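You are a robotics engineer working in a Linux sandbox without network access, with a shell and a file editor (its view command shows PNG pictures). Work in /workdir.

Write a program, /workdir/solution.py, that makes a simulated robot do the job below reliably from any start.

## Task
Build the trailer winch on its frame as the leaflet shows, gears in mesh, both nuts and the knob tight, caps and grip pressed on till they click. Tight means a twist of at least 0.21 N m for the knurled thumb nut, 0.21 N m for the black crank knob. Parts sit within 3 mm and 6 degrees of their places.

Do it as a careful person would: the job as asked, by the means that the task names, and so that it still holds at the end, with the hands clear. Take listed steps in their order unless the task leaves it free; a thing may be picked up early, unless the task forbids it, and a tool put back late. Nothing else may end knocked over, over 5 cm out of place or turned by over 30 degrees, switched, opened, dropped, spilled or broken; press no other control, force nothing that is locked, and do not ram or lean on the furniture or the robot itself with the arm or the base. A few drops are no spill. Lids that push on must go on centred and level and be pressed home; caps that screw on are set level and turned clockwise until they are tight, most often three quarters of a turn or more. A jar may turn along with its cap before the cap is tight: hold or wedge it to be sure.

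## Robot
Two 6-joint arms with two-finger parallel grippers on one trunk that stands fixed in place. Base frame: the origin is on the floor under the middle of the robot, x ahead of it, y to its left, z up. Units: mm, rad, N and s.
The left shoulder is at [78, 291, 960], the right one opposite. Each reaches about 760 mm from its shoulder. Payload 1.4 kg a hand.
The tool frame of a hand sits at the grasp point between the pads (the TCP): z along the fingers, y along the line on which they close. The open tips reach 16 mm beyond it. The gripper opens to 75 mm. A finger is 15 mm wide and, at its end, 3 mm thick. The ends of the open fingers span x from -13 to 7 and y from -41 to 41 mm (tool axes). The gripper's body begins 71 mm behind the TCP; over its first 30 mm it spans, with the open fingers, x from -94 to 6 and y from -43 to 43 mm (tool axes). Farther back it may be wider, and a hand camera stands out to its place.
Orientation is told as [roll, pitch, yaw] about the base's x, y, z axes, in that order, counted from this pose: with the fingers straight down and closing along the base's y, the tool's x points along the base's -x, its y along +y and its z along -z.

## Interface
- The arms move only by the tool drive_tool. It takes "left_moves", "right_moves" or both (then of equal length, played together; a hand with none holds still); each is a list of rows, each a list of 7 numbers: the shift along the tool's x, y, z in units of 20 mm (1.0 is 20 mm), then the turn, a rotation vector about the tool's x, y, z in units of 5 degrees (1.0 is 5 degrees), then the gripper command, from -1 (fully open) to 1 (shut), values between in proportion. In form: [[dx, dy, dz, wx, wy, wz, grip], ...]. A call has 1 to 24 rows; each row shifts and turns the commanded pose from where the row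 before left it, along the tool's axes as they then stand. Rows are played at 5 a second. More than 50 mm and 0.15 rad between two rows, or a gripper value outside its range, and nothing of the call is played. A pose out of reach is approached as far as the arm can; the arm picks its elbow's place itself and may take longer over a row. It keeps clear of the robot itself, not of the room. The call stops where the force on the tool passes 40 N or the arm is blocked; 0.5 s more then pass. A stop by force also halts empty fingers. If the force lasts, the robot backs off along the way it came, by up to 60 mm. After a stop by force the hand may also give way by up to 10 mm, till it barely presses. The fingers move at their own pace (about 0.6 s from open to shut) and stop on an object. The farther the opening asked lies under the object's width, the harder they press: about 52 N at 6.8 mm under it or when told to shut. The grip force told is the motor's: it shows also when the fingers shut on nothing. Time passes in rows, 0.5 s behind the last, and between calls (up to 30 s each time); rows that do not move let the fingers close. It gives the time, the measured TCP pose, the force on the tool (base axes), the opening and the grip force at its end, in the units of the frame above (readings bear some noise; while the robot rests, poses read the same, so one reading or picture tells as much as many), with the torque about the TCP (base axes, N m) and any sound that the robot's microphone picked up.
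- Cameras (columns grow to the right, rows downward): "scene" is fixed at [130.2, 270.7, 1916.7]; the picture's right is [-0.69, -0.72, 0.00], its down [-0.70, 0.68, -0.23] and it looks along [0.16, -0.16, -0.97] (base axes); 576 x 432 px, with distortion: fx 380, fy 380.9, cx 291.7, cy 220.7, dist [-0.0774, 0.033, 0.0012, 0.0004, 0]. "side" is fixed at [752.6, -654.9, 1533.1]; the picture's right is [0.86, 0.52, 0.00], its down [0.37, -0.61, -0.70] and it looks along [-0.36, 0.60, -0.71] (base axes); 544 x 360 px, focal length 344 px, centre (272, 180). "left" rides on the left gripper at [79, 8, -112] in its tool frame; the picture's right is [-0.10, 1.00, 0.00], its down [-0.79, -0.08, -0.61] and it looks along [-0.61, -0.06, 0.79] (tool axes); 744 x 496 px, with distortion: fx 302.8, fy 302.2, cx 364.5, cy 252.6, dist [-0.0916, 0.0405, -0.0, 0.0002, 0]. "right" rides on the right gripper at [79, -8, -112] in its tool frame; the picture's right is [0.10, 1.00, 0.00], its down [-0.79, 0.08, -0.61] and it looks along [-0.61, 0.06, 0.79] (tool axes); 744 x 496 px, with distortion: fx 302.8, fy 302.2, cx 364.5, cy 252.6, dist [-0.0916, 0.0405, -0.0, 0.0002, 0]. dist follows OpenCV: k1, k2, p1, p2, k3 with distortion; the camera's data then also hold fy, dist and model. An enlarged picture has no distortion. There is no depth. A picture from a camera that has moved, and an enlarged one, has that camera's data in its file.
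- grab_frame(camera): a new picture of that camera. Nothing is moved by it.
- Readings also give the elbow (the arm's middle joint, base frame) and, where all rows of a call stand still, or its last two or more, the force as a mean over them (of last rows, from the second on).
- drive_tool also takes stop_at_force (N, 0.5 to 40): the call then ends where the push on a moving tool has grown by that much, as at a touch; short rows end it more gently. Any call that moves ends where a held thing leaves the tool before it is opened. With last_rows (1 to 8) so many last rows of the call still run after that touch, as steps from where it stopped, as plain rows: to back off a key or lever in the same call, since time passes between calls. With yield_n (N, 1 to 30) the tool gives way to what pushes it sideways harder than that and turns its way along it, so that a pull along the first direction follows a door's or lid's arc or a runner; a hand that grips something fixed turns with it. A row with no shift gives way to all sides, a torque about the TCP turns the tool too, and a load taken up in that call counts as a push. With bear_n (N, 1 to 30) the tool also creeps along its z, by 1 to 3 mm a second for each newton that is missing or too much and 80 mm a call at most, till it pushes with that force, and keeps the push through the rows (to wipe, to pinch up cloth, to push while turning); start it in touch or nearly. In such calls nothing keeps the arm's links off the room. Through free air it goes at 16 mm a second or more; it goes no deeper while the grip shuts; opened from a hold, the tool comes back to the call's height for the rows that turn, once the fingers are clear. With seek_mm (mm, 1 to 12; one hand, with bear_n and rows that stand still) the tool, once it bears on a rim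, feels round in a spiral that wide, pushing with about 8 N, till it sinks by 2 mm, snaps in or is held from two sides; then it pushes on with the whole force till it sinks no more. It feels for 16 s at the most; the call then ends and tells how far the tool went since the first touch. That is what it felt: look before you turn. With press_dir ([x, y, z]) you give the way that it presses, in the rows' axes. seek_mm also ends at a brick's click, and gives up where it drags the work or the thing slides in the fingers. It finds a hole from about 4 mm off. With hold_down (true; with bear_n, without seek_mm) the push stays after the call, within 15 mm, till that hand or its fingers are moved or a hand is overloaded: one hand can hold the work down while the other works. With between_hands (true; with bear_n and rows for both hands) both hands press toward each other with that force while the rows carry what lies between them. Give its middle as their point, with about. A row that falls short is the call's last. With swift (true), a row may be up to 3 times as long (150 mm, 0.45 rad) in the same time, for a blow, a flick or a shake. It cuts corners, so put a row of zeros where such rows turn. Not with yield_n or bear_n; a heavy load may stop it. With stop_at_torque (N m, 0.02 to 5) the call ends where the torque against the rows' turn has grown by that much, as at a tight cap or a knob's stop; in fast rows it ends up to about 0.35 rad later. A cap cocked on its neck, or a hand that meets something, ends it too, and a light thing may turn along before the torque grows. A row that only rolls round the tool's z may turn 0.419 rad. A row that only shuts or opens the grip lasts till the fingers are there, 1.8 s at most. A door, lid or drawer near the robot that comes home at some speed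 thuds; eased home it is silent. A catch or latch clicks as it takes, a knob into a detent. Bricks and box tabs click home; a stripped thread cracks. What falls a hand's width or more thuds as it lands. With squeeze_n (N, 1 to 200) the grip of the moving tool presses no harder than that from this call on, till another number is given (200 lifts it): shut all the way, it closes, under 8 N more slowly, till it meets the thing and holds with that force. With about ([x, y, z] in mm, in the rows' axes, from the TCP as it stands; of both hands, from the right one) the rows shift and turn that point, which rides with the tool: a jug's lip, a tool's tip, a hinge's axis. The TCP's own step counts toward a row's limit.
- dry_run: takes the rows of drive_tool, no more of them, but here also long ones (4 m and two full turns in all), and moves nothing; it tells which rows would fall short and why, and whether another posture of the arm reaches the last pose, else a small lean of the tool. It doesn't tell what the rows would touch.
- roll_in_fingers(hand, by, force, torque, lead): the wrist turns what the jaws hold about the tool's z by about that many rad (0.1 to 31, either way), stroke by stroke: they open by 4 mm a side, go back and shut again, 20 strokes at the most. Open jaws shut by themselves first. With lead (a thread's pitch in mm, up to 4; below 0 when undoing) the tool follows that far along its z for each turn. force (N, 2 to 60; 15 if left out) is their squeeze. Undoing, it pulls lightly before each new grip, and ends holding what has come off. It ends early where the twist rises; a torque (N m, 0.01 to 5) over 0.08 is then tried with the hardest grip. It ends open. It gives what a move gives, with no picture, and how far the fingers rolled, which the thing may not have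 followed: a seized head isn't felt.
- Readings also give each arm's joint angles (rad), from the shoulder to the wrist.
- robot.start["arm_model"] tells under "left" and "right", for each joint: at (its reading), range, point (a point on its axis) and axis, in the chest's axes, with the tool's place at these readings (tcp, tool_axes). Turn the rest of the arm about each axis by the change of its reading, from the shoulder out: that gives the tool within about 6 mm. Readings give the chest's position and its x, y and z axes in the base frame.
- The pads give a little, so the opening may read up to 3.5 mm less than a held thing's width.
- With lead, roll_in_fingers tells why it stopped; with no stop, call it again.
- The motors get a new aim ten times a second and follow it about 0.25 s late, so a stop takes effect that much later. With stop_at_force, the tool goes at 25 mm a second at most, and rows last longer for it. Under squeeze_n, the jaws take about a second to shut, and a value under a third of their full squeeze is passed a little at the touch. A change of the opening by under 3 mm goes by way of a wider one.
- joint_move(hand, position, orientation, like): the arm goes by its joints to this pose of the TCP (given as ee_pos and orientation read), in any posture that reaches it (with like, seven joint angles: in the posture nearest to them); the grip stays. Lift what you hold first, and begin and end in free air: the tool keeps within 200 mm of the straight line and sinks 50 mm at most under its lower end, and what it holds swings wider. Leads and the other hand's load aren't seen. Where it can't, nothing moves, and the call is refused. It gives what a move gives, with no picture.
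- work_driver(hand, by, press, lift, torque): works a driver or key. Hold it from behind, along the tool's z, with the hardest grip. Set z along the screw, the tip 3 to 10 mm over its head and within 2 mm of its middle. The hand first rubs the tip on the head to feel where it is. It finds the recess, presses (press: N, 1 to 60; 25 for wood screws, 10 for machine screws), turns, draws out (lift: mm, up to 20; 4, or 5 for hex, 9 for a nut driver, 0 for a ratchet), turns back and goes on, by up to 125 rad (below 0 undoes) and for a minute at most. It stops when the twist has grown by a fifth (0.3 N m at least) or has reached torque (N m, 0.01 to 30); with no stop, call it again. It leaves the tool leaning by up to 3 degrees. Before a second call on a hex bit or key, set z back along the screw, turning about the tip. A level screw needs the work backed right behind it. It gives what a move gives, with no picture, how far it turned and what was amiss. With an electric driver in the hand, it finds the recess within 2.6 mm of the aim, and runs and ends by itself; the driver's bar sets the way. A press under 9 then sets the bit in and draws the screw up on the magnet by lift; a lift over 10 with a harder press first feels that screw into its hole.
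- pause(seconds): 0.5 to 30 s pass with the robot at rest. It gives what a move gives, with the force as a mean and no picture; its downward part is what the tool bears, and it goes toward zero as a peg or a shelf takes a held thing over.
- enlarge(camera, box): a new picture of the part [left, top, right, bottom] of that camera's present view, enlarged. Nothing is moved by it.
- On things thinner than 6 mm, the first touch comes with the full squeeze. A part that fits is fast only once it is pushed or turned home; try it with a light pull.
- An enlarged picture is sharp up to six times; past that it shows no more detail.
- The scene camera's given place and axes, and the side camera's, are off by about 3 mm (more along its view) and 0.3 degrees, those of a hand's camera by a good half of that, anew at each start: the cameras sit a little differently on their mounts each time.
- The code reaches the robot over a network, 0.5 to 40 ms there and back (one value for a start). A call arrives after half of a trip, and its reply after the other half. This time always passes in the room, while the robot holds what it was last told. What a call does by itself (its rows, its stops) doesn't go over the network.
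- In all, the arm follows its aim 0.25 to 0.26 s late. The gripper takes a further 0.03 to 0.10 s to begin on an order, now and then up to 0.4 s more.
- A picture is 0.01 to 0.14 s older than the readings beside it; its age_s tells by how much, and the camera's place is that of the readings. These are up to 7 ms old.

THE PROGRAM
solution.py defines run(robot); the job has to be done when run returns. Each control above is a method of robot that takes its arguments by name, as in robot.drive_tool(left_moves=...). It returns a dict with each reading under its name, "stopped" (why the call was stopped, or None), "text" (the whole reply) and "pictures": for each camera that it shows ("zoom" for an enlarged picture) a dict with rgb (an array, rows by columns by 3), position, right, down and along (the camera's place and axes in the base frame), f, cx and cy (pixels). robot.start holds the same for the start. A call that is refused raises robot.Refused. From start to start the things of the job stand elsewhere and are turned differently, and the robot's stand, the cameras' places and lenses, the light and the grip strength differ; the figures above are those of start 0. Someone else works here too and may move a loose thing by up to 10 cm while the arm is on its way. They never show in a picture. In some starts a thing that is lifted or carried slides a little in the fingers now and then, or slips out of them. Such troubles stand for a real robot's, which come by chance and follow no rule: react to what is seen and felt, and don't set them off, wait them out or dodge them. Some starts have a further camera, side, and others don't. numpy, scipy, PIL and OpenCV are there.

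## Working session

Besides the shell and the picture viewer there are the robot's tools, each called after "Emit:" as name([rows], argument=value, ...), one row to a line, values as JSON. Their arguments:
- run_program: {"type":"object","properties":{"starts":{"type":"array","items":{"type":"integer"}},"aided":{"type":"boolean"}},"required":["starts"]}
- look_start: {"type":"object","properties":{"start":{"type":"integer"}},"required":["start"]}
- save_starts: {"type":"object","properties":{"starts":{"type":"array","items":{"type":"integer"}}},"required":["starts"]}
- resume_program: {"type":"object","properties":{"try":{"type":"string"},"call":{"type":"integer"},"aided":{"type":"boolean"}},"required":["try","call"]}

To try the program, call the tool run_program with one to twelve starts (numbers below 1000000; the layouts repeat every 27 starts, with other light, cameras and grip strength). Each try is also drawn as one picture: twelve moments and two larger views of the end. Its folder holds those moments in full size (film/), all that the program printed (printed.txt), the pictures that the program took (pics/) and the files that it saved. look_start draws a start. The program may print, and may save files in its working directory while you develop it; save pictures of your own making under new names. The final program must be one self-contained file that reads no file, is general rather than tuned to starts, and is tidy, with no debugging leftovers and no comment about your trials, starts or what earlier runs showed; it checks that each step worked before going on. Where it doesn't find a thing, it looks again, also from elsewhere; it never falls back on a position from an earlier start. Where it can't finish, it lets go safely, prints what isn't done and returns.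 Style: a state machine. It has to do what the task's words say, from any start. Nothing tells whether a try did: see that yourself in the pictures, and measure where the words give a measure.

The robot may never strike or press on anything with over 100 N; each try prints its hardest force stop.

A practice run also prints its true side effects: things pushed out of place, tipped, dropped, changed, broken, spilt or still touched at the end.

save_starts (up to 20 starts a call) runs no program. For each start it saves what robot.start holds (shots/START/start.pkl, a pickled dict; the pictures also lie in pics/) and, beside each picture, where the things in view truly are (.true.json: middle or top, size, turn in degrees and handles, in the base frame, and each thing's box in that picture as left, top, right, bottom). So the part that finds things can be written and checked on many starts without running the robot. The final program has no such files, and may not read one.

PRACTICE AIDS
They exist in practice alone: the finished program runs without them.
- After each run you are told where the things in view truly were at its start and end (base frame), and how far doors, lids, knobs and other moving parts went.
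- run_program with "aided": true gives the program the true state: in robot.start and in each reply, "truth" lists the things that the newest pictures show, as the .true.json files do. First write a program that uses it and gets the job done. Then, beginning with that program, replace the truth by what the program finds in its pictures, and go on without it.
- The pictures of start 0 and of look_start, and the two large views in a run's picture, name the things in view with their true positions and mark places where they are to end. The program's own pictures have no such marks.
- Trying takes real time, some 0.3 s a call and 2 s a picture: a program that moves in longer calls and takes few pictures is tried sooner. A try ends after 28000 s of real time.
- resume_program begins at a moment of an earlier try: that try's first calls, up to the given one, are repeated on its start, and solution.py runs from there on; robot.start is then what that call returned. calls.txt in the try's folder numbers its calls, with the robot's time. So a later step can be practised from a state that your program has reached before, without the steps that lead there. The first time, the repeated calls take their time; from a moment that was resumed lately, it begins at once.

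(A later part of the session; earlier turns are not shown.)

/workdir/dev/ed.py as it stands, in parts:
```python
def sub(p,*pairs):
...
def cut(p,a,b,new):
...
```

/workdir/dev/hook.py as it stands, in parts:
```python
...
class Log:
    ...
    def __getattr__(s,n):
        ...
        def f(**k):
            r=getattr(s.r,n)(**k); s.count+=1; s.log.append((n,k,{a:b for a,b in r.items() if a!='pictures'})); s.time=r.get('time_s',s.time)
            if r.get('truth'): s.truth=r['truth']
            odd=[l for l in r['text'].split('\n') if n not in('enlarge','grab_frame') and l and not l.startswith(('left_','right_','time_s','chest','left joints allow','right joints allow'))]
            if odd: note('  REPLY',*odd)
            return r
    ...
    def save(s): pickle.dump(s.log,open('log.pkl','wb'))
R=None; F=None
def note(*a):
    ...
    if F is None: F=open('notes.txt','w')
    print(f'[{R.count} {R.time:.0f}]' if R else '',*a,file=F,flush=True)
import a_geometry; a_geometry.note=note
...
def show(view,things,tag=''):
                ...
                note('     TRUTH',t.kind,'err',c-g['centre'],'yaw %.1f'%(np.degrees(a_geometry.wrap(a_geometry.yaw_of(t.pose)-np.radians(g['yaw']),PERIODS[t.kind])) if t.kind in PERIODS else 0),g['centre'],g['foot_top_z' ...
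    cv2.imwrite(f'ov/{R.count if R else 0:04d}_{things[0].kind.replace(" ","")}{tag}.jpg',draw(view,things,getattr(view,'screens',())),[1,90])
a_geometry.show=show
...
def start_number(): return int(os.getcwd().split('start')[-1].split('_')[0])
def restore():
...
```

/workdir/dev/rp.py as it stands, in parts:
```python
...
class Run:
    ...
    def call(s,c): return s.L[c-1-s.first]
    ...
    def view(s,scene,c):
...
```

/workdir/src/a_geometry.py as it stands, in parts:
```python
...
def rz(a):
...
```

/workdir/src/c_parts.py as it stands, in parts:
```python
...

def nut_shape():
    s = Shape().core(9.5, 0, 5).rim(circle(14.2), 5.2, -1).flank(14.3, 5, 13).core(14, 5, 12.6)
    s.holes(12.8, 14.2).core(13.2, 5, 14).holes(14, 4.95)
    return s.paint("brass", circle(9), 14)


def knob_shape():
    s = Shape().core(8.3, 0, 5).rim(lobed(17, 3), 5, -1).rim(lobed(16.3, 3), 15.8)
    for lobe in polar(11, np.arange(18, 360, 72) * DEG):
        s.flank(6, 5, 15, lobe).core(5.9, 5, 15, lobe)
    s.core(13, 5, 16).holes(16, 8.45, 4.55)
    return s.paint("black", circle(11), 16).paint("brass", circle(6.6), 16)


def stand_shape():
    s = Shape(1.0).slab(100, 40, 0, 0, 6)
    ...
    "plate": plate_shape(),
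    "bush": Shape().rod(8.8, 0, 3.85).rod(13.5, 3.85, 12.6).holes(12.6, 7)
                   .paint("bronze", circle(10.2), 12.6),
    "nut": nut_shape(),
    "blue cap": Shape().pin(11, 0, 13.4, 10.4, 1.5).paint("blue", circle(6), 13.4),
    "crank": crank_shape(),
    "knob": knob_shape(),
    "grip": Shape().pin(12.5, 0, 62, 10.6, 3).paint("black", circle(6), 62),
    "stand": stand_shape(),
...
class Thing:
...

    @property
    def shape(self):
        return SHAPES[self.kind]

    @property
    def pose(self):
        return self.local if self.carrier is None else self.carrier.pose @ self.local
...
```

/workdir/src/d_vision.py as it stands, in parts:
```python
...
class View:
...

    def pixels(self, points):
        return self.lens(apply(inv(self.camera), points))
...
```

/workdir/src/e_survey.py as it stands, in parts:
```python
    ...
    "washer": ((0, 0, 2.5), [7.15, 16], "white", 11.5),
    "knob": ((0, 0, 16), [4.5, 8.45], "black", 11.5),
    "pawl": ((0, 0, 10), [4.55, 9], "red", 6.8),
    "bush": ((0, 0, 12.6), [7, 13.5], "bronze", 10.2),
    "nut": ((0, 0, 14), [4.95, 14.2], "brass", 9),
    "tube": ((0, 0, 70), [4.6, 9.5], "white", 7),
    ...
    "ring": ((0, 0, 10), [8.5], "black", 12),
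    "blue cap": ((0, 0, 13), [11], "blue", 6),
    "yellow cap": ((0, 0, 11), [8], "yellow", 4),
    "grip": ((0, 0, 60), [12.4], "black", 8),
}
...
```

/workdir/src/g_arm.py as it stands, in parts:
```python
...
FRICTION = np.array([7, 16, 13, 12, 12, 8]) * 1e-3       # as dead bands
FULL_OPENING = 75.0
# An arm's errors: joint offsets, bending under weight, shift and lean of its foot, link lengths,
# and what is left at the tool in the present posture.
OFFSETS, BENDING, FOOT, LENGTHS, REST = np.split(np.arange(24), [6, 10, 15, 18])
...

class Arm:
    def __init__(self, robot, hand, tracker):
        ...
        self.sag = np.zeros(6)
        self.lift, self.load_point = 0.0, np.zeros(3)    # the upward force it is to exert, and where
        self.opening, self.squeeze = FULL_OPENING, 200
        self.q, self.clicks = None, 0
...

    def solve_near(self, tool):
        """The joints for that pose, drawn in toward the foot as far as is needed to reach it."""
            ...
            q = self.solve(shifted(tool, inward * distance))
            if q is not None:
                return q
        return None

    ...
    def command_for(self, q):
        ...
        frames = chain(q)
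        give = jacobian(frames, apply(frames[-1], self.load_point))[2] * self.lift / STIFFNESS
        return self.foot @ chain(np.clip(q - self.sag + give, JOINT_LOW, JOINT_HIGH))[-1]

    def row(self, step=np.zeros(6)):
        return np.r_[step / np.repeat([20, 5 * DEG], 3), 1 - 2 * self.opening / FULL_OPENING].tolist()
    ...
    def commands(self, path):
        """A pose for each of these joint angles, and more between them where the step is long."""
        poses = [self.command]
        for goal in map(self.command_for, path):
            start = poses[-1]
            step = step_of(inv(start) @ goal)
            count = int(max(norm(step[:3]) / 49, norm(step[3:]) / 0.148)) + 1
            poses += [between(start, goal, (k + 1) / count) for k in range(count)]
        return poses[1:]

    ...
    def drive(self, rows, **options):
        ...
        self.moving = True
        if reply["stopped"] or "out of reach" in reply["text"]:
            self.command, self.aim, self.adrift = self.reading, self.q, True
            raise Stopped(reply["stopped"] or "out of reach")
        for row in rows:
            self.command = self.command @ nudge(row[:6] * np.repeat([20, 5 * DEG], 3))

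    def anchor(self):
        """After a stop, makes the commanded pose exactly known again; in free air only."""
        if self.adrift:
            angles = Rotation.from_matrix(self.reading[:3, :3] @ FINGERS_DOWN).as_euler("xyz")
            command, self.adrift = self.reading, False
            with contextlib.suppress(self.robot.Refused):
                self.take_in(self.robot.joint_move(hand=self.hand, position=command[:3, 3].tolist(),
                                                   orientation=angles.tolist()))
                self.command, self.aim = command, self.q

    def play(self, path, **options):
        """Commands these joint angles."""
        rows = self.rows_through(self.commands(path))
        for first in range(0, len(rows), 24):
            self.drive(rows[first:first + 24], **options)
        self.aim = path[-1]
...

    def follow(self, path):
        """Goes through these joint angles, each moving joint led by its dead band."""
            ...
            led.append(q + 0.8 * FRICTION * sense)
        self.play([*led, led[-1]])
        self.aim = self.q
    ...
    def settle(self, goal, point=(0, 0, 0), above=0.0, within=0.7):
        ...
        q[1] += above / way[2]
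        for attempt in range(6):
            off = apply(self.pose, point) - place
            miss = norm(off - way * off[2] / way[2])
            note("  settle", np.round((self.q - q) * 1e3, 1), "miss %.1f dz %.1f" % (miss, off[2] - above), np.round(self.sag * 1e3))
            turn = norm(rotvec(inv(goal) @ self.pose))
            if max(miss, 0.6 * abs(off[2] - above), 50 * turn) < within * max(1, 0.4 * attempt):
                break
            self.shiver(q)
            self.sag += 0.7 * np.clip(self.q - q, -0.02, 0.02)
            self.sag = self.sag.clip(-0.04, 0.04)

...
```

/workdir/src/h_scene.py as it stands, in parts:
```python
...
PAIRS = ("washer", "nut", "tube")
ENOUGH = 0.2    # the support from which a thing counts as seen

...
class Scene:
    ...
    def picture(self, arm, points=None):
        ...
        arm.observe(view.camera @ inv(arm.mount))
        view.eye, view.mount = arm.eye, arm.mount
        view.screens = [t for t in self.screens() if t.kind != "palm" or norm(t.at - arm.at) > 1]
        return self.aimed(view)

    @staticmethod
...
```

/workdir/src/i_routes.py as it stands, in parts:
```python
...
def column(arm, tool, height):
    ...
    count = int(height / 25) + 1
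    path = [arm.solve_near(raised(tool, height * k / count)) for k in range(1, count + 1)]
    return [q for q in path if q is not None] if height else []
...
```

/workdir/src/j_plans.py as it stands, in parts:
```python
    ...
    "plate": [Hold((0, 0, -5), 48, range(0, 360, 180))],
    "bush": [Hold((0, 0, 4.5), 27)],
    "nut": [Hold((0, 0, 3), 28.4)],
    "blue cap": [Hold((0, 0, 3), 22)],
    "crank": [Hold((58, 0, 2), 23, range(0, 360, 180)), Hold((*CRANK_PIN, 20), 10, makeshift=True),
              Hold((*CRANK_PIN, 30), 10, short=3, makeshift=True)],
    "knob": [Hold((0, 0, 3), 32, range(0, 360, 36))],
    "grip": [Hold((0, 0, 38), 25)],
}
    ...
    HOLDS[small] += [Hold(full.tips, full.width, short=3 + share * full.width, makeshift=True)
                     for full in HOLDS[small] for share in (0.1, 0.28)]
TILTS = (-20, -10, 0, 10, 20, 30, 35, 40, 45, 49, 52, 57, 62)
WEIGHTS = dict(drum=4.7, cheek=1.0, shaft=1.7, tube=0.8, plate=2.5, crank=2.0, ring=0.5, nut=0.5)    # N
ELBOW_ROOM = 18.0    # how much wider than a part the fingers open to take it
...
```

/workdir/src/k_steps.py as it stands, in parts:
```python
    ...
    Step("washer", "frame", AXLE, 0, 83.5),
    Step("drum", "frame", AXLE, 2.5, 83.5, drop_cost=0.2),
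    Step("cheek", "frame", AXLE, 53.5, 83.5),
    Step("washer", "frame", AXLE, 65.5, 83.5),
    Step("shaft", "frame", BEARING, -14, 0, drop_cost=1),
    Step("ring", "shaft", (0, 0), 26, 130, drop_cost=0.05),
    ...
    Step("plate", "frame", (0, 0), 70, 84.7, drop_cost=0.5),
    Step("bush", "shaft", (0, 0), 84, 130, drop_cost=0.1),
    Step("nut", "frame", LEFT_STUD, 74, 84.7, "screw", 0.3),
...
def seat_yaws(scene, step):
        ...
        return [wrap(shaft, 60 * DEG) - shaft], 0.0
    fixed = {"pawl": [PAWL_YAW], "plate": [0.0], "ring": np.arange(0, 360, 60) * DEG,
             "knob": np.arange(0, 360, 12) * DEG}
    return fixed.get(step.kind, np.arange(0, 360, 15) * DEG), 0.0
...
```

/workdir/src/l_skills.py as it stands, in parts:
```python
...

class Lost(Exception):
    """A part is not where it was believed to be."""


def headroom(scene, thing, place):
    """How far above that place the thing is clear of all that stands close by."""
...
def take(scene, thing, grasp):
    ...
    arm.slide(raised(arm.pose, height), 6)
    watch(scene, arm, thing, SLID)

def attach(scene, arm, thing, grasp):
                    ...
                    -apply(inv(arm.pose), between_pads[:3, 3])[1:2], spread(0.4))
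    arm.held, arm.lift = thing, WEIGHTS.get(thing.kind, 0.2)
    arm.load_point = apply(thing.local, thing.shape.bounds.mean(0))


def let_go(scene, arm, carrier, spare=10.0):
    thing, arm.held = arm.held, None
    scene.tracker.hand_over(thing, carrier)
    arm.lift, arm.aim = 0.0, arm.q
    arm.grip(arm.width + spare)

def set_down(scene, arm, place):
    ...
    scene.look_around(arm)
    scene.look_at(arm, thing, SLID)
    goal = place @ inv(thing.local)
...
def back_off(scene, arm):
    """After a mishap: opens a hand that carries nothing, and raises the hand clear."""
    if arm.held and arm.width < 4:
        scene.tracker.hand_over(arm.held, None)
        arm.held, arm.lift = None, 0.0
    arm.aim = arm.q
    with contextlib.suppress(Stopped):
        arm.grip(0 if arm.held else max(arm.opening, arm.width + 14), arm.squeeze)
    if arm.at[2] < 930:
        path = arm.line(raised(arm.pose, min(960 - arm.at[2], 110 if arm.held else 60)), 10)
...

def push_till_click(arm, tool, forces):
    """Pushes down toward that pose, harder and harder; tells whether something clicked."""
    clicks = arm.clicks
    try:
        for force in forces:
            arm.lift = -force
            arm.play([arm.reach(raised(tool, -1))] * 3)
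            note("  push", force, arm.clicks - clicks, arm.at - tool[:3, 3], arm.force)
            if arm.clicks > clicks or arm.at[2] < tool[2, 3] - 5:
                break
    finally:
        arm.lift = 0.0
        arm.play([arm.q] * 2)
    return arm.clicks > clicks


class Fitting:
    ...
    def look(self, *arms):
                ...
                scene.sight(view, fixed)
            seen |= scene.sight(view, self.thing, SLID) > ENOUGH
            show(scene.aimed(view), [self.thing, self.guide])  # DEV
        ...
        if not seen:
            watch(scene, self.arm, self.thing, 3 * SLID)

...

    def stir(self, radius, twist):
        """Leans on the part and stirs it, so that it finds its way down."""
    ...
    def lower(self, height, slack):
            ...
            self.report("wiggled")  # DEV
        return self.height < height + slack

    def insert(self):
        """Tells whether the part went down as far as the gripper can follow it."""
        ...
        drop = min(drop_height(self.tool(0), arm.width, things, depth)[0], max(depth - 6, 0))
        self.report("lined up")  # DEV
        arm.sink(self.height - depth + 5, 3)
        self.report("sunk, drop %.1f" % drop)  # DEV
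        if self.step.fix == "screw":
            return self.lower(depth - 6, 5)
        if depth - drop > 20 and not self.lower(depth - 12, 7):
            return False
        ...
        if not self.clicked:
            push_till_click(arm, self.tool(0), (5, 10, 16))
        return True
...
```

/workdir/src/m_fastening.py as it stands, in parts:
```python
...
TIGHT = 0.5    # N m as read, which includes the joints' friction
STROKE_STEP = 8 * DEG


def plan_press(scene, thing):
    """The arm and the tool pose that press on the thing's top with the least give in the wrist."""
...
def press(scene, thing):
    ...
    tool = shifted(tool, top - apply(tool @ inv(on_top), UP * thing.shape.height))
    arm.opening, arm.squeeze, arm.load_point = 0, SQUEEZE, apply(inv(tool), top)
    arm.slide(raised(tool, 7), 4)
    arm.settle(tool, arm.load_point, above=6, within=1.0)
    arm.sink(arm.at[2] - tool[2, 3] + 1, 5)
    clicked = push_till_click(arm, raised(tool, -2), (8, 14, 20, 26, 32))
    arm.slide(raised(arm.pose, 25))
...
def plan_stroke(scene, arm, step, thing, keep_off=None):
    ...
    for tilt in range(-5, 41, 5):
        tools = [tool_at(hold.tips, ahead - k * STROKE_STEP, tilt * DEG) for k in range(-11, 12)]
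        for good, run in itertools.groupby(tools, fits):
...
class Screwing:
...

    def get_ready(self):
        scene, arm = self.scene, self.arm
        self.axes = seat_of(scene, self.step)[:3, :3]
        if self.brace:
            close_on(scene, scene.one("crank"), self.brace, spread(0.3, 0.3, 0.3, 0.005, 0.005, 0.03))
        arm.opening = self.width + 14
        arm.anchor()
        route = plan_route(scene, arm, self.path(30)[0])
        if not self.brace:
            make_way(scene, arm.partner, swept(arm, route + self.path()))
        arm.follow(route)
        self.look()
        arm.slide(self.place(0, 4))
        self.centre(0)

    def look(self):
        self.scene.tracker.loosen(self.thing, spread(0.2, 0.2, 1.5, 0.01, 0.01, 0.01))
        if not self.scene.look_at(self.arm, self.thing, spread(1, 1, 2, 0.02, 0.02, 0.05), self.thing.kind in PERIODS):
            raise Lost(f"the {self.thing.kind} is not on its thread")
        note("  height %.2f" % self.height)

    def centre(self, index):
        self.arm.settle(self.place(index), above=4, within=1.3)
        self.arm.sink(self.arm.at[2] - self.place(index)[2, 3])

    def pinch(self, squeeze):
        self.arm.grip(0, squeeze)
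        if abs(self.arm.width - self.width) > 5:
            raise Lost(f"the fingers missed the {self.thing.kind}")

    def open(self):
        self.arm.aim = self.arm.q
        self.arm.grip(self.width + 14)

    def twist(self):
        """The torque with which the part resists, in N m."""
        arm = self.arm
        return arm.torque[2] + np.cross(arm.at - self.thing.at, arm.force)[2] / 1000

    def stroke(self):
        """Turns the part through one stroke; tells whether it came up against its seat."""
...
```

```bash
cd /workdir/dev; python3 - <<'E'
from rp import *
r=Run('022_start18'); b=r.state(387); sc=b.scene; a=sc.arms[1]
for c in (385,387,423):
    a.read(r.call(c)[2]); P=apply(a.pose,gripper_skin(a.width))
    print(c,a.at,'tilt',180-lean_of(a.pose)/DEG,'tips',P[:len(FINGER_SKIN),2].min(),'palm',P[-len(PALM_SKIN):,2].min(),'cam',apply(a.pose,(86,-8,-123)),sorted((round(clearance(P,[t]),1),t.kind) for t in sc.obstacles())[:3], 'wrist ball low',(balls(a.frames(a.q))@(0,0,1,-1)).min())
print(sc.corners); print([(t.kind,t.at.round()) for t in sc.things if t.at[1]<-100])
E
```

```text
385 [ 746.45 -232.92  798.71] tilt 52.78207836749884 tips 783.3895038240454 palm 778.7348134125981 cam [ 596.44 -239.91  804.64] [(np.float64(29.4), 'knob'), (np.float64(38.2), 'yellow cap'), (40.0, 'block')] wrist ball low 774.6231139138972
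387 [ 740.23 -230.68  762.58] tilt 51.90372083928642 tips 747.2202262484137 palm 744.8886215437627 cam [ 591.23 -248.64  770.79] [(np.float64(7.6), 'knob'), (np.float64(28.0), 'pawl'), (np.float64(32.4), 'yellow cap')] wrist ball low 740.5655966974016
423 [ 738.91 -231.8   758.34] tilt 51.65795064422878 tips 742.9660905787043 palm 741.2413835843497 cam [ 590.21 -251.77  767.18] [(np.float64(8.7), 'knob'), (np.float64(26.1), 'pawl'), (np.float64(35.4), 'yellow cap')] wrist ball low 736.2884274446949
[[ 999.64  717.5 ]
 [ 999.64 -488.93]
 [ 316.79 -488.93]
 [ 316.79  717.5 ]]
[('knob', array([ 761., -231.,  740.])), ('pawl', array([ 530., -178.,  740.])), ('nut', array([ 383., -329.,  740.])), ('yellow cap', array([ 588., -175.,  740.]))]
```

View /workdir/runs/022_start18/film/09_725s.png

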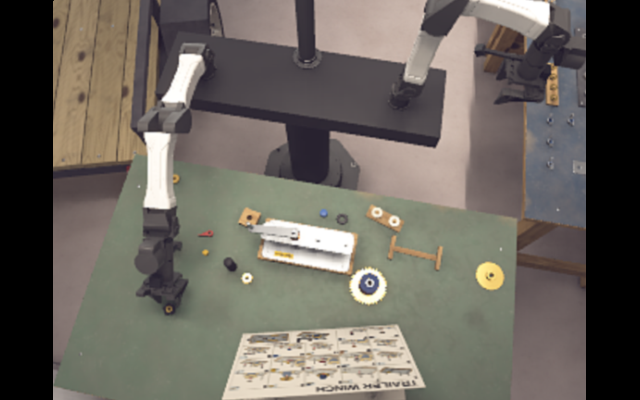

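```bash
cd /workdir; grep -h -B4 "  push " runs/022_start[09]/notes.txt | grep -v sink | sed 's/  */ /g' | cut -c1-130; grep -h "sunk, drop\|lowered\|wiggled\|CHECKPOINT fit" runs/022_start[095]/notes.txt | sed -E 's/\[[0-9 ]*\] *//; s/  */ /g; s/\[ /[/; s/CHECKPOINT fit /\n/; s/\[([^ ]* [^ ]* [^ ]*) .*/(\1)/; s/sunk, drop/S/; s/lowered/L/; s/wiggled/W/' | tr '\n' ' ' | sed 's/  /\n/g' | cut -c1-220; grep -h "  width" runs/022_start*/notes.txt | awk '{print $6":"$4}' | sort -n | tr '\n' ' '
```

```text
[370 582] sunk, drop 0.0 [-0.18 0.87 4.06 0.06 -0.16 -0.17] [-1.1 -0.9 0.6] 14.8
[371 583] lowered [ 0.01 -0.56 0.91 0.07 0.26 -0.01] [-0.6 0.7 2.9] 14.8
[372 584] push 5 0 [-0.42 -0.03 -0.68] [0.1 0.3 5.2]
[373 585] REPLY heard: snap
[373 585] push 10 1 [-1.5 -0.48 -3.32] [ 1.5 1.6 10.4]
--
[361 547] sunk, drop 1.6 [ 1.21 0.39 6.11 -0.16 -0.29 0.07] [-2.5 -1.7 2. ] 15.1
[362 548] lowered [ 0.54 -1.08 5.74 -0.09 -0.43 -0.16] [-1.7 0. 4. ] 15.1
[363 550] wiggled [ 0.09 -0.48 1.15 0.05 -0.11 -0.02] [1.3 0.9 0.5] 15.1
[364 551] push 5 0 [-0.31 -1. -0.39] [-2. -0.5 4.1]
[365 552] REPLY heard: snap
[365 552] push 10 1 [-0.69 -2.04 -2.26] [1.5 0.7 8.8]
 washer S 15.2 (-0.33 -0.08 82.15) L (-0.42 0.84 74.66) L (0.04 0.15 15.09)
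drum S 0.0 (-0.42 -0.54 77.77) L (0.26 0.45 70.06) L (0.18 -0.63 0.92)
cheek S 0.0 (-0.04 0.2 24.28) L (0.55 0.11 16.72) L (0.01 -0.79 0.38)
washer S 4.5 (0.35 0.43 15.7) L (-0.18 -0.14 5.03)
shaft S 0.0 (-0.19 -0.09 11.78) L (-1.04 -0.07 -1.2)
ring S 24.0 (-0.67 -0.51 97.) L (-0.97 -1.79 87.37) L (-0.02 -0.1 25.85)
pawl S 5.9 (-1.59 0.21 12.53) L (-0.41 -0.52 4.61)
yellow cap S 0.0 (-0.18 0.87 4.06) L (0.01 -0.56 0.91)
shaft S 0.0 (-0.91 0.33 11.11) L (1.34 1.57 4.41) W (0.33 1.04 -1.95)
tube S 0.0 (-1.03 0. 81.38) L (0.42 -0.09 72.64) L (0.51 -1.33 1.23)
tube S 0.0 (-0.47 0.98 80.26) L (-0.23 0.92 70.42) L (-0.41 2.06 -0.69)
plate S 0.0 (-0.27 -0.77 12.61) L (0.04 0.43 0.3)
bush S 6.6 (-0.4 0.72 43.85) L (-1.65 0.2 31.01) L (-1.74 -0.13 5.08)
crank S 0.0 (0.87 -0.69 18.16) L (-0.18 0.47 0.27)
knob S 0.0 (-0.3 -0.73 10.08) L (5.18 0.09 9.97) W (2.57 -2.71 10.57) W (4.48 -4.86 10.76) W (5.08 -4.41 8.09)
washer S 15.2 (-0.39 0.3 79.22) L (0.54 0.86 70.34) L (0.2 -1.4 16.)
drum S 0.0 (-0.9 -0.29 77.4) L (0.25 0.37 69.72) L (0.3 -0.64 1.75)
cheek S 0.0 (-0.13 -0.21 24.47) L (-0.5 0.37 17.56) L (0.03 0.27 0.37)
washer S 4.5 (-0.56 -0.23 14.61) L (-0.1 -0.04 4.01)
shaft S 0.0 (-0.95 -1. 11.81) L (-0.69 -0.78 0.31)
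ring S 24.0 (0.05 -0.15 99.63) L (-0.64 -1.87 86.93) L (0.46 -0.65 22.04)
pawl S 5.9 (0.8 0.12 13.3) L (0.45 0.26 6.53)
yellow cap S 1.6 (1.21 0.39 6.11) L (0.54 -1.08 5.74) W (0.09 -0.48 1.15) 
10:9.1 10:9.5 10:9.6 10:9.6 10:9.7 10:9.9 14:13.1 14:13.2 14:13.3 14:13.4 14:13.7 16:14.8 16:15.1 18:16.8 19:17.6 19:17.7 19:17.7 19:17.8 19:17.8 19:17.9 19:18.1 19:18.2 23:21.2 23:21.6 23:21.6 25.7:24.6 25.7:24.8 27:26.4 27:26.8 27:26.8 28.4:29.1 32:0.2 32:30.0 32:30.8 32:30.8 32:30.9 32:32.2 32:32.2 35:33.3 35:33.5 44:42.9 44:43.0 48:47.5 48:47.7 48:47.9 48:48.0 48:48.0 54:53.6 54:53.8 
```

```bash
cd /workdir/dev; python3 - <<'E'
from ed import *
cut('src/c_parts.py','def nut_shape():','def stand_shape','''def nut_shape():
    s = Shape().rod(9, 0, 5).rim(circle(14.35), 5.05, -1).flank(14.8, 5, 13).core(14.5, 5, 12.6)
    return s.core(13.2, 5, 14).holes(14, 5, 13.6).paint("brass", circle(9), 14)


def knob_shape():
    s = Shape().rod(9, 0, 5).rim(lobed(17, 3), 4.5, -1).rim(lobed(17, 3), 15.8)
    for lobe in polar(11.8, np.arange(18, 360, 72) * DEG):
        s.flank(6, 5, 15, lobe).core(5.9, 5.3, 14.5, lobe)
    s.core(14, 4.5, 15.8).holes(16, 8.4, 5.05)
    return s.paint("black", circle(11), 16).paint("brass", circle(6.6), 16)


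''')
sub('src/c_parts.py',('.rod(8.8, 0, 3.85).rod(13.5, 3.85, 12.6).holes(12.6, 7)','.rod(9, 0, 3.6).rod(14, 3.6, 12.6).holes(12.6, 7.3)'),
 ('pin(11, 0, 13.4, 10.4, 1.5).paint("blue", circle(6), 13.4)','pin(11.5, 0, 13.2, 10.9, 1.5).paint("blue", circle(6), 13.2)'),
 ('pin(12.5, 0, 62, 10.6, 3).paint("black", circle(6), 62)','pin(13.4, 0, 66, 10.7, 3).paint("black", circle(6), 66)'))
sub('src/e_survey.py',('[4.5, 8.45]','[4.8, 8.4]'),('[7, 13.5]','[7.3, 14]'),('[4.95, 14.2]','[5, 14.2]'),('((0, 0, 13), [11]','((0, 0, 13), [11.3]'),('((0, 0, 60), [12.4]','((0, 0, 64), [13.2]'))
sub('src/d_vision.py',('''    def pixels(self, points):''','''    def shrink(self, share):
        size = np.rint(self.size * min(share, 1)).astype(int)
        self.rgb = cv2.resize(self.rgb, size, interpolation=cv2.INTER_AREA)
        self.focal = self.focal * size / self.size
        self.centre = (self.centre + 0.5) * size / self.size - 0.5
        self.size = size

    def pixels(self, points):'''))
sub('src/h_scene.py',('''ENOUGH = 0.2 ''','''FINEST = 4.5    # pixels to a mm; finer pictures show more than the shapes know of
ENOUGH = 0.2 '''),
('''        view.eye, view.mount = arm.eye, arm.mount
''','''        view.eye, view.mount = arm.eye, arm.mount
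        if points is not None:
            view.shrink(FINEST * norm(np.mean(points, 0) - self.aimed(view).camera[:3, 3]) / view.focal[0])
'''))
sub('src/g_arm.py',('''class Arm:''','''class Lost(Exception):
    """A part is not where it was believed to be."""


class Arm:'''),
('''    def solve_near(self, tool):''','''    def solve_near(self, tool, least_elbow=0.0):'''),
('''            if q is not None:
                return q
        return None''','''            if q is not None and q[2] > least_elbow:
                return q
        return None'''),
('''        poses = [self.command]
        for goal in map(self.command_for, path):
            start = poses[-1]
            step = step_of(inv(start) @ goal)
            count = int(max(norm(step[:3]) / 49, norm(step[3:]) / 0.148)) + 1
''','''        poses = [self.command]
        for before, q in itertools.pairwise([self.q, *path]):
            start, goal = poses[-1], self.command_for(q)
            step = step_of(inv(start) @ goal)
            bending = abs(q[2] - before[2]) / max(0.05, 0.25 * (min(q[2], before[2]) - ELBOW_KINK))
            count = int(max(norm(step[:3]) / 49, norm(step[3:]) / 0.148, bending)) + 1
'''),
('''        if reply["stopped"] or "out of reach" in reply["text"]:
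            self.command, self.aim, self.adrift = self.reading, self.q, True
            raise Stopped(reply["stopped"] or "out of reach")
        for row in rows:
            self.command = self.command @ nudge(row[:6] * np.repeat([20, 5 * DEG], 3))
''','''        for row in rows:
            self.command = self.command @ nudge(row[:6] * np.repeat([20, 5 * DEG], 3))
        stop = reply["stopped"] or "out of reach" in reply["text"] and "out of reach"
        if stop:
            self.adrift = True
            for arm in (self, self.partner):
                arm.command, arm.aim = arm.reading, arm.q
        if self.held and self.width < 4:
            raise Lost(f"the {self.unload(None).kind} has slipped out")
        if stop:
            raise Stopped(stop)

    def unload(self, carrier):
        """Notes that what the hand held now rests on that carrier."""
        thing, self.held, self.lift = self.held, None, 0.0
        self.tracker.hand_over(thing, carrier)
        return thing
'''),
('''    def follow(self, path):''','''    def follow(self, path, **options):'''),('self.play([*led, led[-1]])','self.play([*led, led[-1]], **options)'),
('''        for attempt in range(6):
            off = apply(self.pose, point) - place
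            miss = norm(off - way * off[2] / way[2])''','''        for attempt in range(9):
            off = apply(self.pose, point) - place
            miss = norm(off - way * off[2] / way[2] if above else off)'''),
('0.6 * abs(off[2] - above), 50 * turn) < within * max(1, 0.4 * attempt)','0.3 * abs(off[2] - above), 40 * turn) < within * max(1, 0.35 * attempt)'),
('''            self.sag += 0.7 * np.clip(self.q - q, -0.02, 0.02)
            self.sag = self.sag.clip(-0.04, 0.04)''','''            self.sag = np.clip(0.95 * self.sag + 0.4 * np.clip(self.q - q, -0.015, 0.015), -0.025, 0.025)'''))
sub('src/i_routes.py',('arm.solve_near(raised(tool, height * k / count))','arm.solve_near(raised(tool, height * k / count), 0.6)'))
sub('src/j_plans.py',('(0, 0, 4.5), 27)','(0, 0, 4.5), 28)'),('(0, 0, 3), 28.4)','(0, 0, 4), 30)'),('(0, 0, 3), 22)','(0, 0, 3), 23)'),
 ('Hold((0, 0, 3), 32, range(0, 360, 36))','Hold((0, 0, 4), 33)'),('(0, 0, 38), 25)','(0, 0, 42), 27)'),('(0.1, 0.28)','(0.1, 0.2, 0.3)'),('crank=2.0','crank=2.6'))
sub('src/k_steps.py',('BEARING, -14, 0','BEARING, -15.4, 0'),('AXLE, 2.5, 83.5','AXLE, 1.5, 83.5'),('(0, 0), 84, 130','(0, 0), 85.7, 130'),
 (''', "ring": np.arange(0, 360, 60) * DEG,
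             "knob": np.arange(0, 360, 12) * DEG}''',''', "ring": np.arange(0, 360, 60) * DEG}'''))
cut('src/l_skills.py','SLID = ','def headroom','''

def slid(thing):
    """How far a held thing may have slid and rolled between the pads."""
    carry = adjoint(inv(thing.local) @ pose((0, 0, 10)))
    return carry @ spread(2.5, 0.5, 2.5, 0.03, 0.08, 0.03) @ carry.T + spread(0, 0, 0, 0, 0, 0.06)


''')
sub('src/l_skills.py',('watch(scene, arm, thing, SLID)','watch(scene, arm, thing, slid(thing))'),('scene.look_at(arm, thing, SLID)','scene.look_at(arm, thing, slid(thing))'),
('self.thing, SLID)','self.thing, slid(self.thing))'),('3 * SLID','3 * slid(self.thing)'),
('''    thing, arm.held = arm.held, None
    scene.tracker.hand_over(thing, carrier)
    arm.lift, arm.aim = 0.0, arm.q
''','''    arm.unload(carrier)
    arm.aim = arm.q
'''),
('''    if arm.held and arm.width < 4:
        scene.tracker.hand_over(arm.held, None)
        arm.held, arm.lift = None, 0.0
    arm.aim = arm.q
    with contextlib.suppress(Stopped):
        arm.grip(0 if arm.held else max(arm.opening, arm.width + 14), arm.squeeze)
''','''    arm.aim = arm.q
    with contextlib.suppress(Stopped, Lost):
        arm.grip(0 if arm.held else arm.opening or arm.width + 14, arm.squeeze)
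'''),
('''        with contextlib.suppress(Stopped):
            arm.follow(path)''','''        with contextlib.suppress(Stopped, Lost):
            arm.follow(path)'''),
('''    @property
    def clicked(self):''','''    @property
    def aside(self):
        return norm(apply(inv(self.place(0)), self.thing.at)[:2])

    @property
    def clicked(self):'''),
('''    def stir(self, radius, twist):''','''    def enter(self):
        """Sinks onto the top of the pin; tells whether the part has caught it."""
        arm, depth = self.arm, self.step.depth
        self.report("lined up")  # DEV
        arm.sink(self.height - depth + 5.5, 3)
        self.report("sunk")  # DEV
        if self.height > depth - 3 or self.step.fix == "screw":
            with arm.bearing(3, self.thing.local[:3, 3]):
                arm.shiver(arm.reach(self.tool(self.height - 1)), 6)
            self.report("nudged")  # DEV
        if self.height < depth - 4 and self.aside < 2.5 and not self.step.fix:
            return True
        self.look(self.helper, arm)
        return self.aside < (1.8 if self.height > depth - 3 else 3.0)

    def stir(self, radius, twist):'''),
('''        self.report("lined up")  # DEV
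        arm.sink(self.height - depth + 5, 3)
        self.report("sunk, drop %.1f" % drop)  # DEV
        if self.step.fix == "screw":
            return self.lower(depth - 6, 5)
''','''        note("  drop", drop)
        if not self.enter():
            return False
        if self.step.fix == "screw":
            return self.height < depth + 1
'''),
('''        return self.height < height + slack

''','''        return self.height < height + slack and self.aside < 4.5

'''),
('''    try:
        for force in forces:
            arm.lift = -force
            arm.play([arm.reach(raised(tool, -1))] * 3)
            note("  push", force, arm.clicks - clicks, arm.at - tool[:3, 3], arm.force)
            if arm.clicks > clicks or arm.at[2] < tool[2, 3] - 5:
                break
    finally:
        arm.lift = 0.0
        arm.play([arm.q] * 2)
''','''    for force in forces:
        with arm.bearing(force, point):
            arm.play([arm.reach(raised(tool, -1))] * 3)
        note("  push", force, arm.clicks - clicks, arm.at - tool[:3, 3], arm.force)
        if arm.clicks > clicks or arm.at[2] < tool[2, 3] - 6:
            break
    arm.play([arm.q] * 2)
'''),
('def push_till_click(arm, tool, forces):\n    """Pushes down toward that pose, harder','def push_till_click(arm, tool, point, forces):\n    """Pushes a point of the tool down toward that pose, harder'),
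('push_till_click(arm, self.tool(0), (5, 10, 16))','push_till_click(arm, self.tool(0), self.thing.local[:3, 3], (5, 10, 15, 20))'))
sub('src/g_arm.py',('''        self.lift, self.load_point = 0.0, np.zeros(3)    # the upward force it is to exert, and where
''','''        self.load = self.push = NO_FORCE
'''),('FULL_OPENING = 75.0\n','FULL_OPENING = 75.0\nNO_FORCE = (0.0, (0, 0, 0))    # an upward force that the tool exerts, and the point where it does\n'),
('''        give = jacobian(frames, apply(frames[-1], self.load_point))[2] * self.lift / STIFFNESS
''','''        give = sum(jacobian(frames, apply(frames[-1], point))[2] * force / STIFFNESS
                   for force, point in (self.load, self.push))
'''),('''    def row(self, step''','''    @contextlib.contextmanager
    def bearing(self, force, point):
        """Moves made meanwhile press that point of the tool down with this force."""
        self.push = -force, point
        try:
            yield
        finally:
            self.push = NO_FORCE

    def row(self, step'''),('thing, self.held, self.lift = self.held, None, 0.0','thing, self.held, self.load = self.held, None, NO_FORCE'))
sub('src/l_skills.py',('''    arm.held, arm.lift = thing, WEIGHTS.get(thing.kind, 0.2)
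    arm.load_point = apply(thing.local, thing.shape.bounds.mean(0))
''','''    arm.held = thing
    arm.load = WEIGHTS.get(thing.kind, 0.2), apply(thing.local, thing.shape.bounds.mean(0))
'''))
sub('src/m_fastening.py',('arm.opening, arm.squeeze, arm.load_point = 0, SQUEEZE, apply(inv(tool), top)','arm.opening, arm.squeeze, tip = 0, SQUEEZE, apply(inv(tool), top)'),
('arm.settle(tool, arm.load_point,','arm.settle(tool, tip,'),('raised(tool, -2), (8,','raised(tool, -2), tip, (8,'),
('STROKE_STEP = 8 * DEG\n','STROKE_STEP = 8 * DEG\nSTROKE_TIPS = (0, 0, 5)\nDROOP = spread(0.5, 0.5, 0.5, 0.02, 0.06, 0.04)    # the play of the crank on its hexagon\n'),
('tools = [tool_at(hold.tips, ahead','tools = [tool_at(STROKE_TIPS, ahead'))
cut('src/m_fastening.py','    def get_ready(self):',None,'''    def get_ready(self):
        scene, arm = self.scene, self.arm
        self.axes = seat_of(scene, self.step)[:3, :3]
        if self.brace:
            crank = scene.one("crank")
            close_on(scene, crank, self.brace, DROOP)
            crank.local = upright(0, 0, self.step.seat - 10, yaw_of(crank.local) - wrap(yaw_of(crank.local), 60 * DEG))
            self.steady()
        arm.opening = self.width + 14
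        arm.anchor()
        route = plan_route(scene, arm, self.path(30)[0])
        if not self.brace:
            make_way(scene, arm.partner, swept(arm, route + self.path()))
        arm.follow(route)
        self.look()
        arm.slide(self.place(0, 4))
        arm.settle(self.place(0), within=2)

    def steady(self):
        """Has the other hand hold the crank level and in its place."""
        if self.brace:
            holder, tool = self.brace.arm, self.scene.one("crank").pose @ self.brace.tool
            holder.play(holder.line(tool, 5))

    def look(self):
        scene, thing = self.scene, self.thing
        scene.tracker.loosen(thing, spread(0.5, 0.5, 0.7, 0.01, 0.01, 0.01))
        if not scene.look_at(self.arm, thing, spread(1.5, 1.5, 2, 0.03, 0.03, 0.05), thing.kind in PERIODS):
            raise Lost(f"the {thing.kind} is not on its thread")
        note("  height %.2f" % self.height)

    def pinch(self, squeeze):
        self.arm.aim = self.arm.q
        self.arm.grip(0, squeeze)
        if abs(self.arm.width + 1 - self.width) > 4.5:
            raise Lost(f"the fingers missed the {self.thing.kind}")

    def open(self):
        self.arm.aim = self.arm.q
        self.arm.grip(self.width + 14)

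    def twist(self):
        """The torque with which the part resists, in N m."""
        arm = self.arm
        return arm.torque[2] + np.cross(arm.at - self.thing.at, arm.force)[2] / 1000

    def stroke(self):
        """Turns the part through one stroke; tells whether it came up against its seat."""
        arm, path = self.arm, self.path()
        start = arm.at - self.place(0)[:3, 3]  # DEV
        self.pinch(22)
        try:
            arm.follow(path[1:], stop_at_torque=0.15)
            seated = self.twist() > 0.25
        except Stopped:
            seated = True
        note("  stroke", seated, "twist %.2f" % self.twist(), arm.force, arm.width, start, arm.at - self.place(-1)[:3, 3])
        self.open()
        if not seated:
            self.thing.correct(np.r_[-UP * PITCH * (len(path) - 1) * STROKE_STEP / (2 * np.pi), 0, 0, 0])
        return seated

    def go_back(self, index, looking):
        arm, path = self.arm, self.path(0.5)
        arm.anchor()
        now = np.argmin(norm(np.array(path) - arm.q))
        arm.follow([path[k] for k in np.linspace(now, index, abs(now - index) + 1).astype(int)])
        if looking:
            self.look()
        arm.settle(self.place(index), within=2.8)

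    def tighten(self):
        """Twists the part with a firm grip, a little at a time; tells whether it is tight."""
        arm, index = self.arm, max(len(self.tools) // 2 - 4, 0)
        self.steady()
        self.go_back(index, looking=True)
        seated = self.height < 5
        self.pinch(45)
        start, centre, lag, gone, firm = arm.pose, self.thing.at.copy(), 5 * DEG, 0.0, 0
        room = min(len(self.tools) - 1 - index, 9) * STROKE_STEP
        while gone + lag < room and lag < 12 * DEG and firm < 2:
            arm.play([arm.reach(turned(start, centre, rz(-gone - lag)))] * 2)
            gained = -rotvec(arm.pose @ inv(start))[2] - gone
            firm += self.twist() >= TIGHT
            gone, lag = gone + gained, lag + DEG * (gained < 1.5 * DEG and self.twist() < TIGHT)
            note("  twist %.2f gone %.1f lag %.1f" % (self.twist(), gone / DEG, lag / DEG), arm.torque, arm.force, arm.width,
                 arm.partner.force, arm.partner.at)
        self.open()
        return firm == 2 and seated

    def run_down(self):
        """Tells whether the part is tight on its seat."""
        stroke, trials = (len(self.tools) - 1) * STROKE_STEP, 0
        for count in range(1, int(11 * 2 * np.pi / stroke)):
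            if self.stroke():
                trials += 1
                if self.tighten():
                    return True
                if trials > 8:
                    break
            self.go_back(0, looking=count % 3 == 0)
        return False

    def leave(self):
        self.arm.slide(raised(self.arm.pose, 40))
        if self.brace:
            holder, crank = self.brace.arm, self.scene.one("crank")
            make_way(self.scene, self.arm, swept(holder, [holder.q, holder.reach(raised(holder.pose, 50))]))
            holder.shiver(holder.reach(crank.pose @ self.brace.tool), 6)
            holder.aim = holder.q
            holder.grip(self.brace.opening + 10)
            holder.slide(raised(holder.pose, 50))
            self.scene.tracker.loosen(crank, DROOP / 4)
            watch(self.scene, holder, crank, DROOP)
''')
E
cat > drv.py <<'E'
import sys; sys.path.insert(0,'/workdir/dev')
import hook,traceback
from n_main import *
SUB={}
SKIP=('ring','yellow cap','bush','nut','blue cap','cheek','washer','knob')
def run(robot):
    robot=hook.attach(robot)
    real=Builder.give_up
    def give_up(b):
        if b.todo and b.step.kind in SKIP and len(b.todo)>1 and not any(a.held for a in b.scene.arms):
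            note('SKIPPED',b.step.kind); print('skipped',b.step.kind,b.mishaps[-1])
            if b.fitting: b.done.append(b.thing)
            b.todo.pop(0); b.fitting=None; b.mishaps=[]; return b.recover
        return real(b)
    Builder.give_up=give_up
    try:
        st=hook.restore()
        if st is None:
            b=Builder(robot); name='survey'
            if hook.start_number() in SUB: b.todo=[STEPS[i] for i in SUB[hook.start_number()]]
        else: b,name=st
        b.run(getattr(b,name))
    except Exception: note(traceback.format_exc()); print(traceback.format_exc()[-300:])
    finally: robot.save()
E
python3 - <<'E'
from ed import *
sub('dev/hook.py',("            r=getattr(s.r,n)(**k);","            if s.time>CAP: raise TimeoutError('sim cap')\n            r=getattr(s.r,n)(**k);"),("R=None; F=None","R=None; F=None; CAP=3000"),
("            if odd: note(","            odd=[l for l in odd if 'stops so far' not in l and 'every row is in reach' not in l]\n            if odd: note("),
("    cv2.imwrite(f'ov/","    with open('obs.pkl','ab') as f: pickle.dump((R.count,view.camera,[(t.kind,t.pose,type(t.carrier).__name__) for t in things],[(t.kind,t.pose) for t in getattr(view,'screens',()) if t not in things]),f)\n    cv2.imwrite(f'ov/"),
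("print(f'[{R.count} {R.time:.0f}]' if R","print(f'[{R.count} {R.time:.0f}]' if R"))
E
grep -n "lift\|load_point\|SLID" ../src/*.py; time python3 fake.py 2 2>&1 | tail -5; grep -c . /tmp/fake.txt; grep "MISHAP" /tmp/fake.txt | head -5; cat m3.py; ls /tmp/map*.pkl
```

```text
Stopped: the shaft does not go on. Not done: shaft, ring, pawl, yellow cap, tube, tube, plate, bush, nut, nut, blue cap, crank, knob, grip
2 left ['shaft', 'ring', 'pawl', 'yellow cap', 'tube', 'tube', 'plate', 'bush', 'nut', 'nut', 'blue cap', 'crank', 'knob', 'grip'] sim 425.2999999999999 pics 159 cpu 36.46979546546936
384
[180] MISHAP Stopped('the shaft does not go on')
[218] MISHAP Stopped('the shaft does not go on')
[254] MISHAP Stopped('the shaft does not go on')
[290] MISHAP Stopped('the shaft does not go on')
[326] MISHAP Stopped('the shaft does not go on')
from m1 import *
import e_survey
ims=[]
for s in map(int,sys.argv[1:]):
    m=pickle.load(open(f'/tmp/map{s}.pkl','rb')); t0=time.time(); L=[]; e_survey.note=lambda *a:L.append(f'{a[1]} {a[2][:3]}')
    free,corners,leaf=find_bench(m); T=[leaf]
    for k in MARKS:
        for t in find(m,k,free,740+dict(frame=23,plate=14,washer=19).get(k,0),1+(k in('washer','nut','tube'))): T.append(t); cover(m,free,t)
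    G=truth(s); E=np.array([min((t.at-g.at for t in T if t.kind==g.kind),key=norm,default=np.ones(3)*999)[:2] for g in G if g.kind!='shaft'])
    print(s,len(T),round(time.time()-t0),np.median(E,0),abs(E-np.median(E,0)).max(0),*L)
    T.append(Thing('rack',raised(T[2].pose,-14))); im=draw(m,T[1:]); cv2.line(im,*np.int32(m.pixels(apply(leaf.pose,[[-210,0,0],[210,0,0]]))),(255,0,0),3); cv2.line(im,*np.int32(m.pixels(apply(leaf.pose,[[-210,85,284],[210,85,284]]))),(255,0,0),3); ims.append(im)
    pickle.dump((T,corners),open(f'/tmp/world{s}.pkl','wb'))
sheet(ims[:4],'view/m3.png',2,950)
/tmp/map12.pkl
/tmp/map14.pkl
/tmp/map18.pkl
/tmp/map19.pkl
/tmp/map2.pkl
/tmp/map25.pkl
/tmp/map5.pkl
/tmp/map8.pkl
/tmp/map9.pkl
real	0m36.841s
user	0m37.948s
sys	0m0.056s
```

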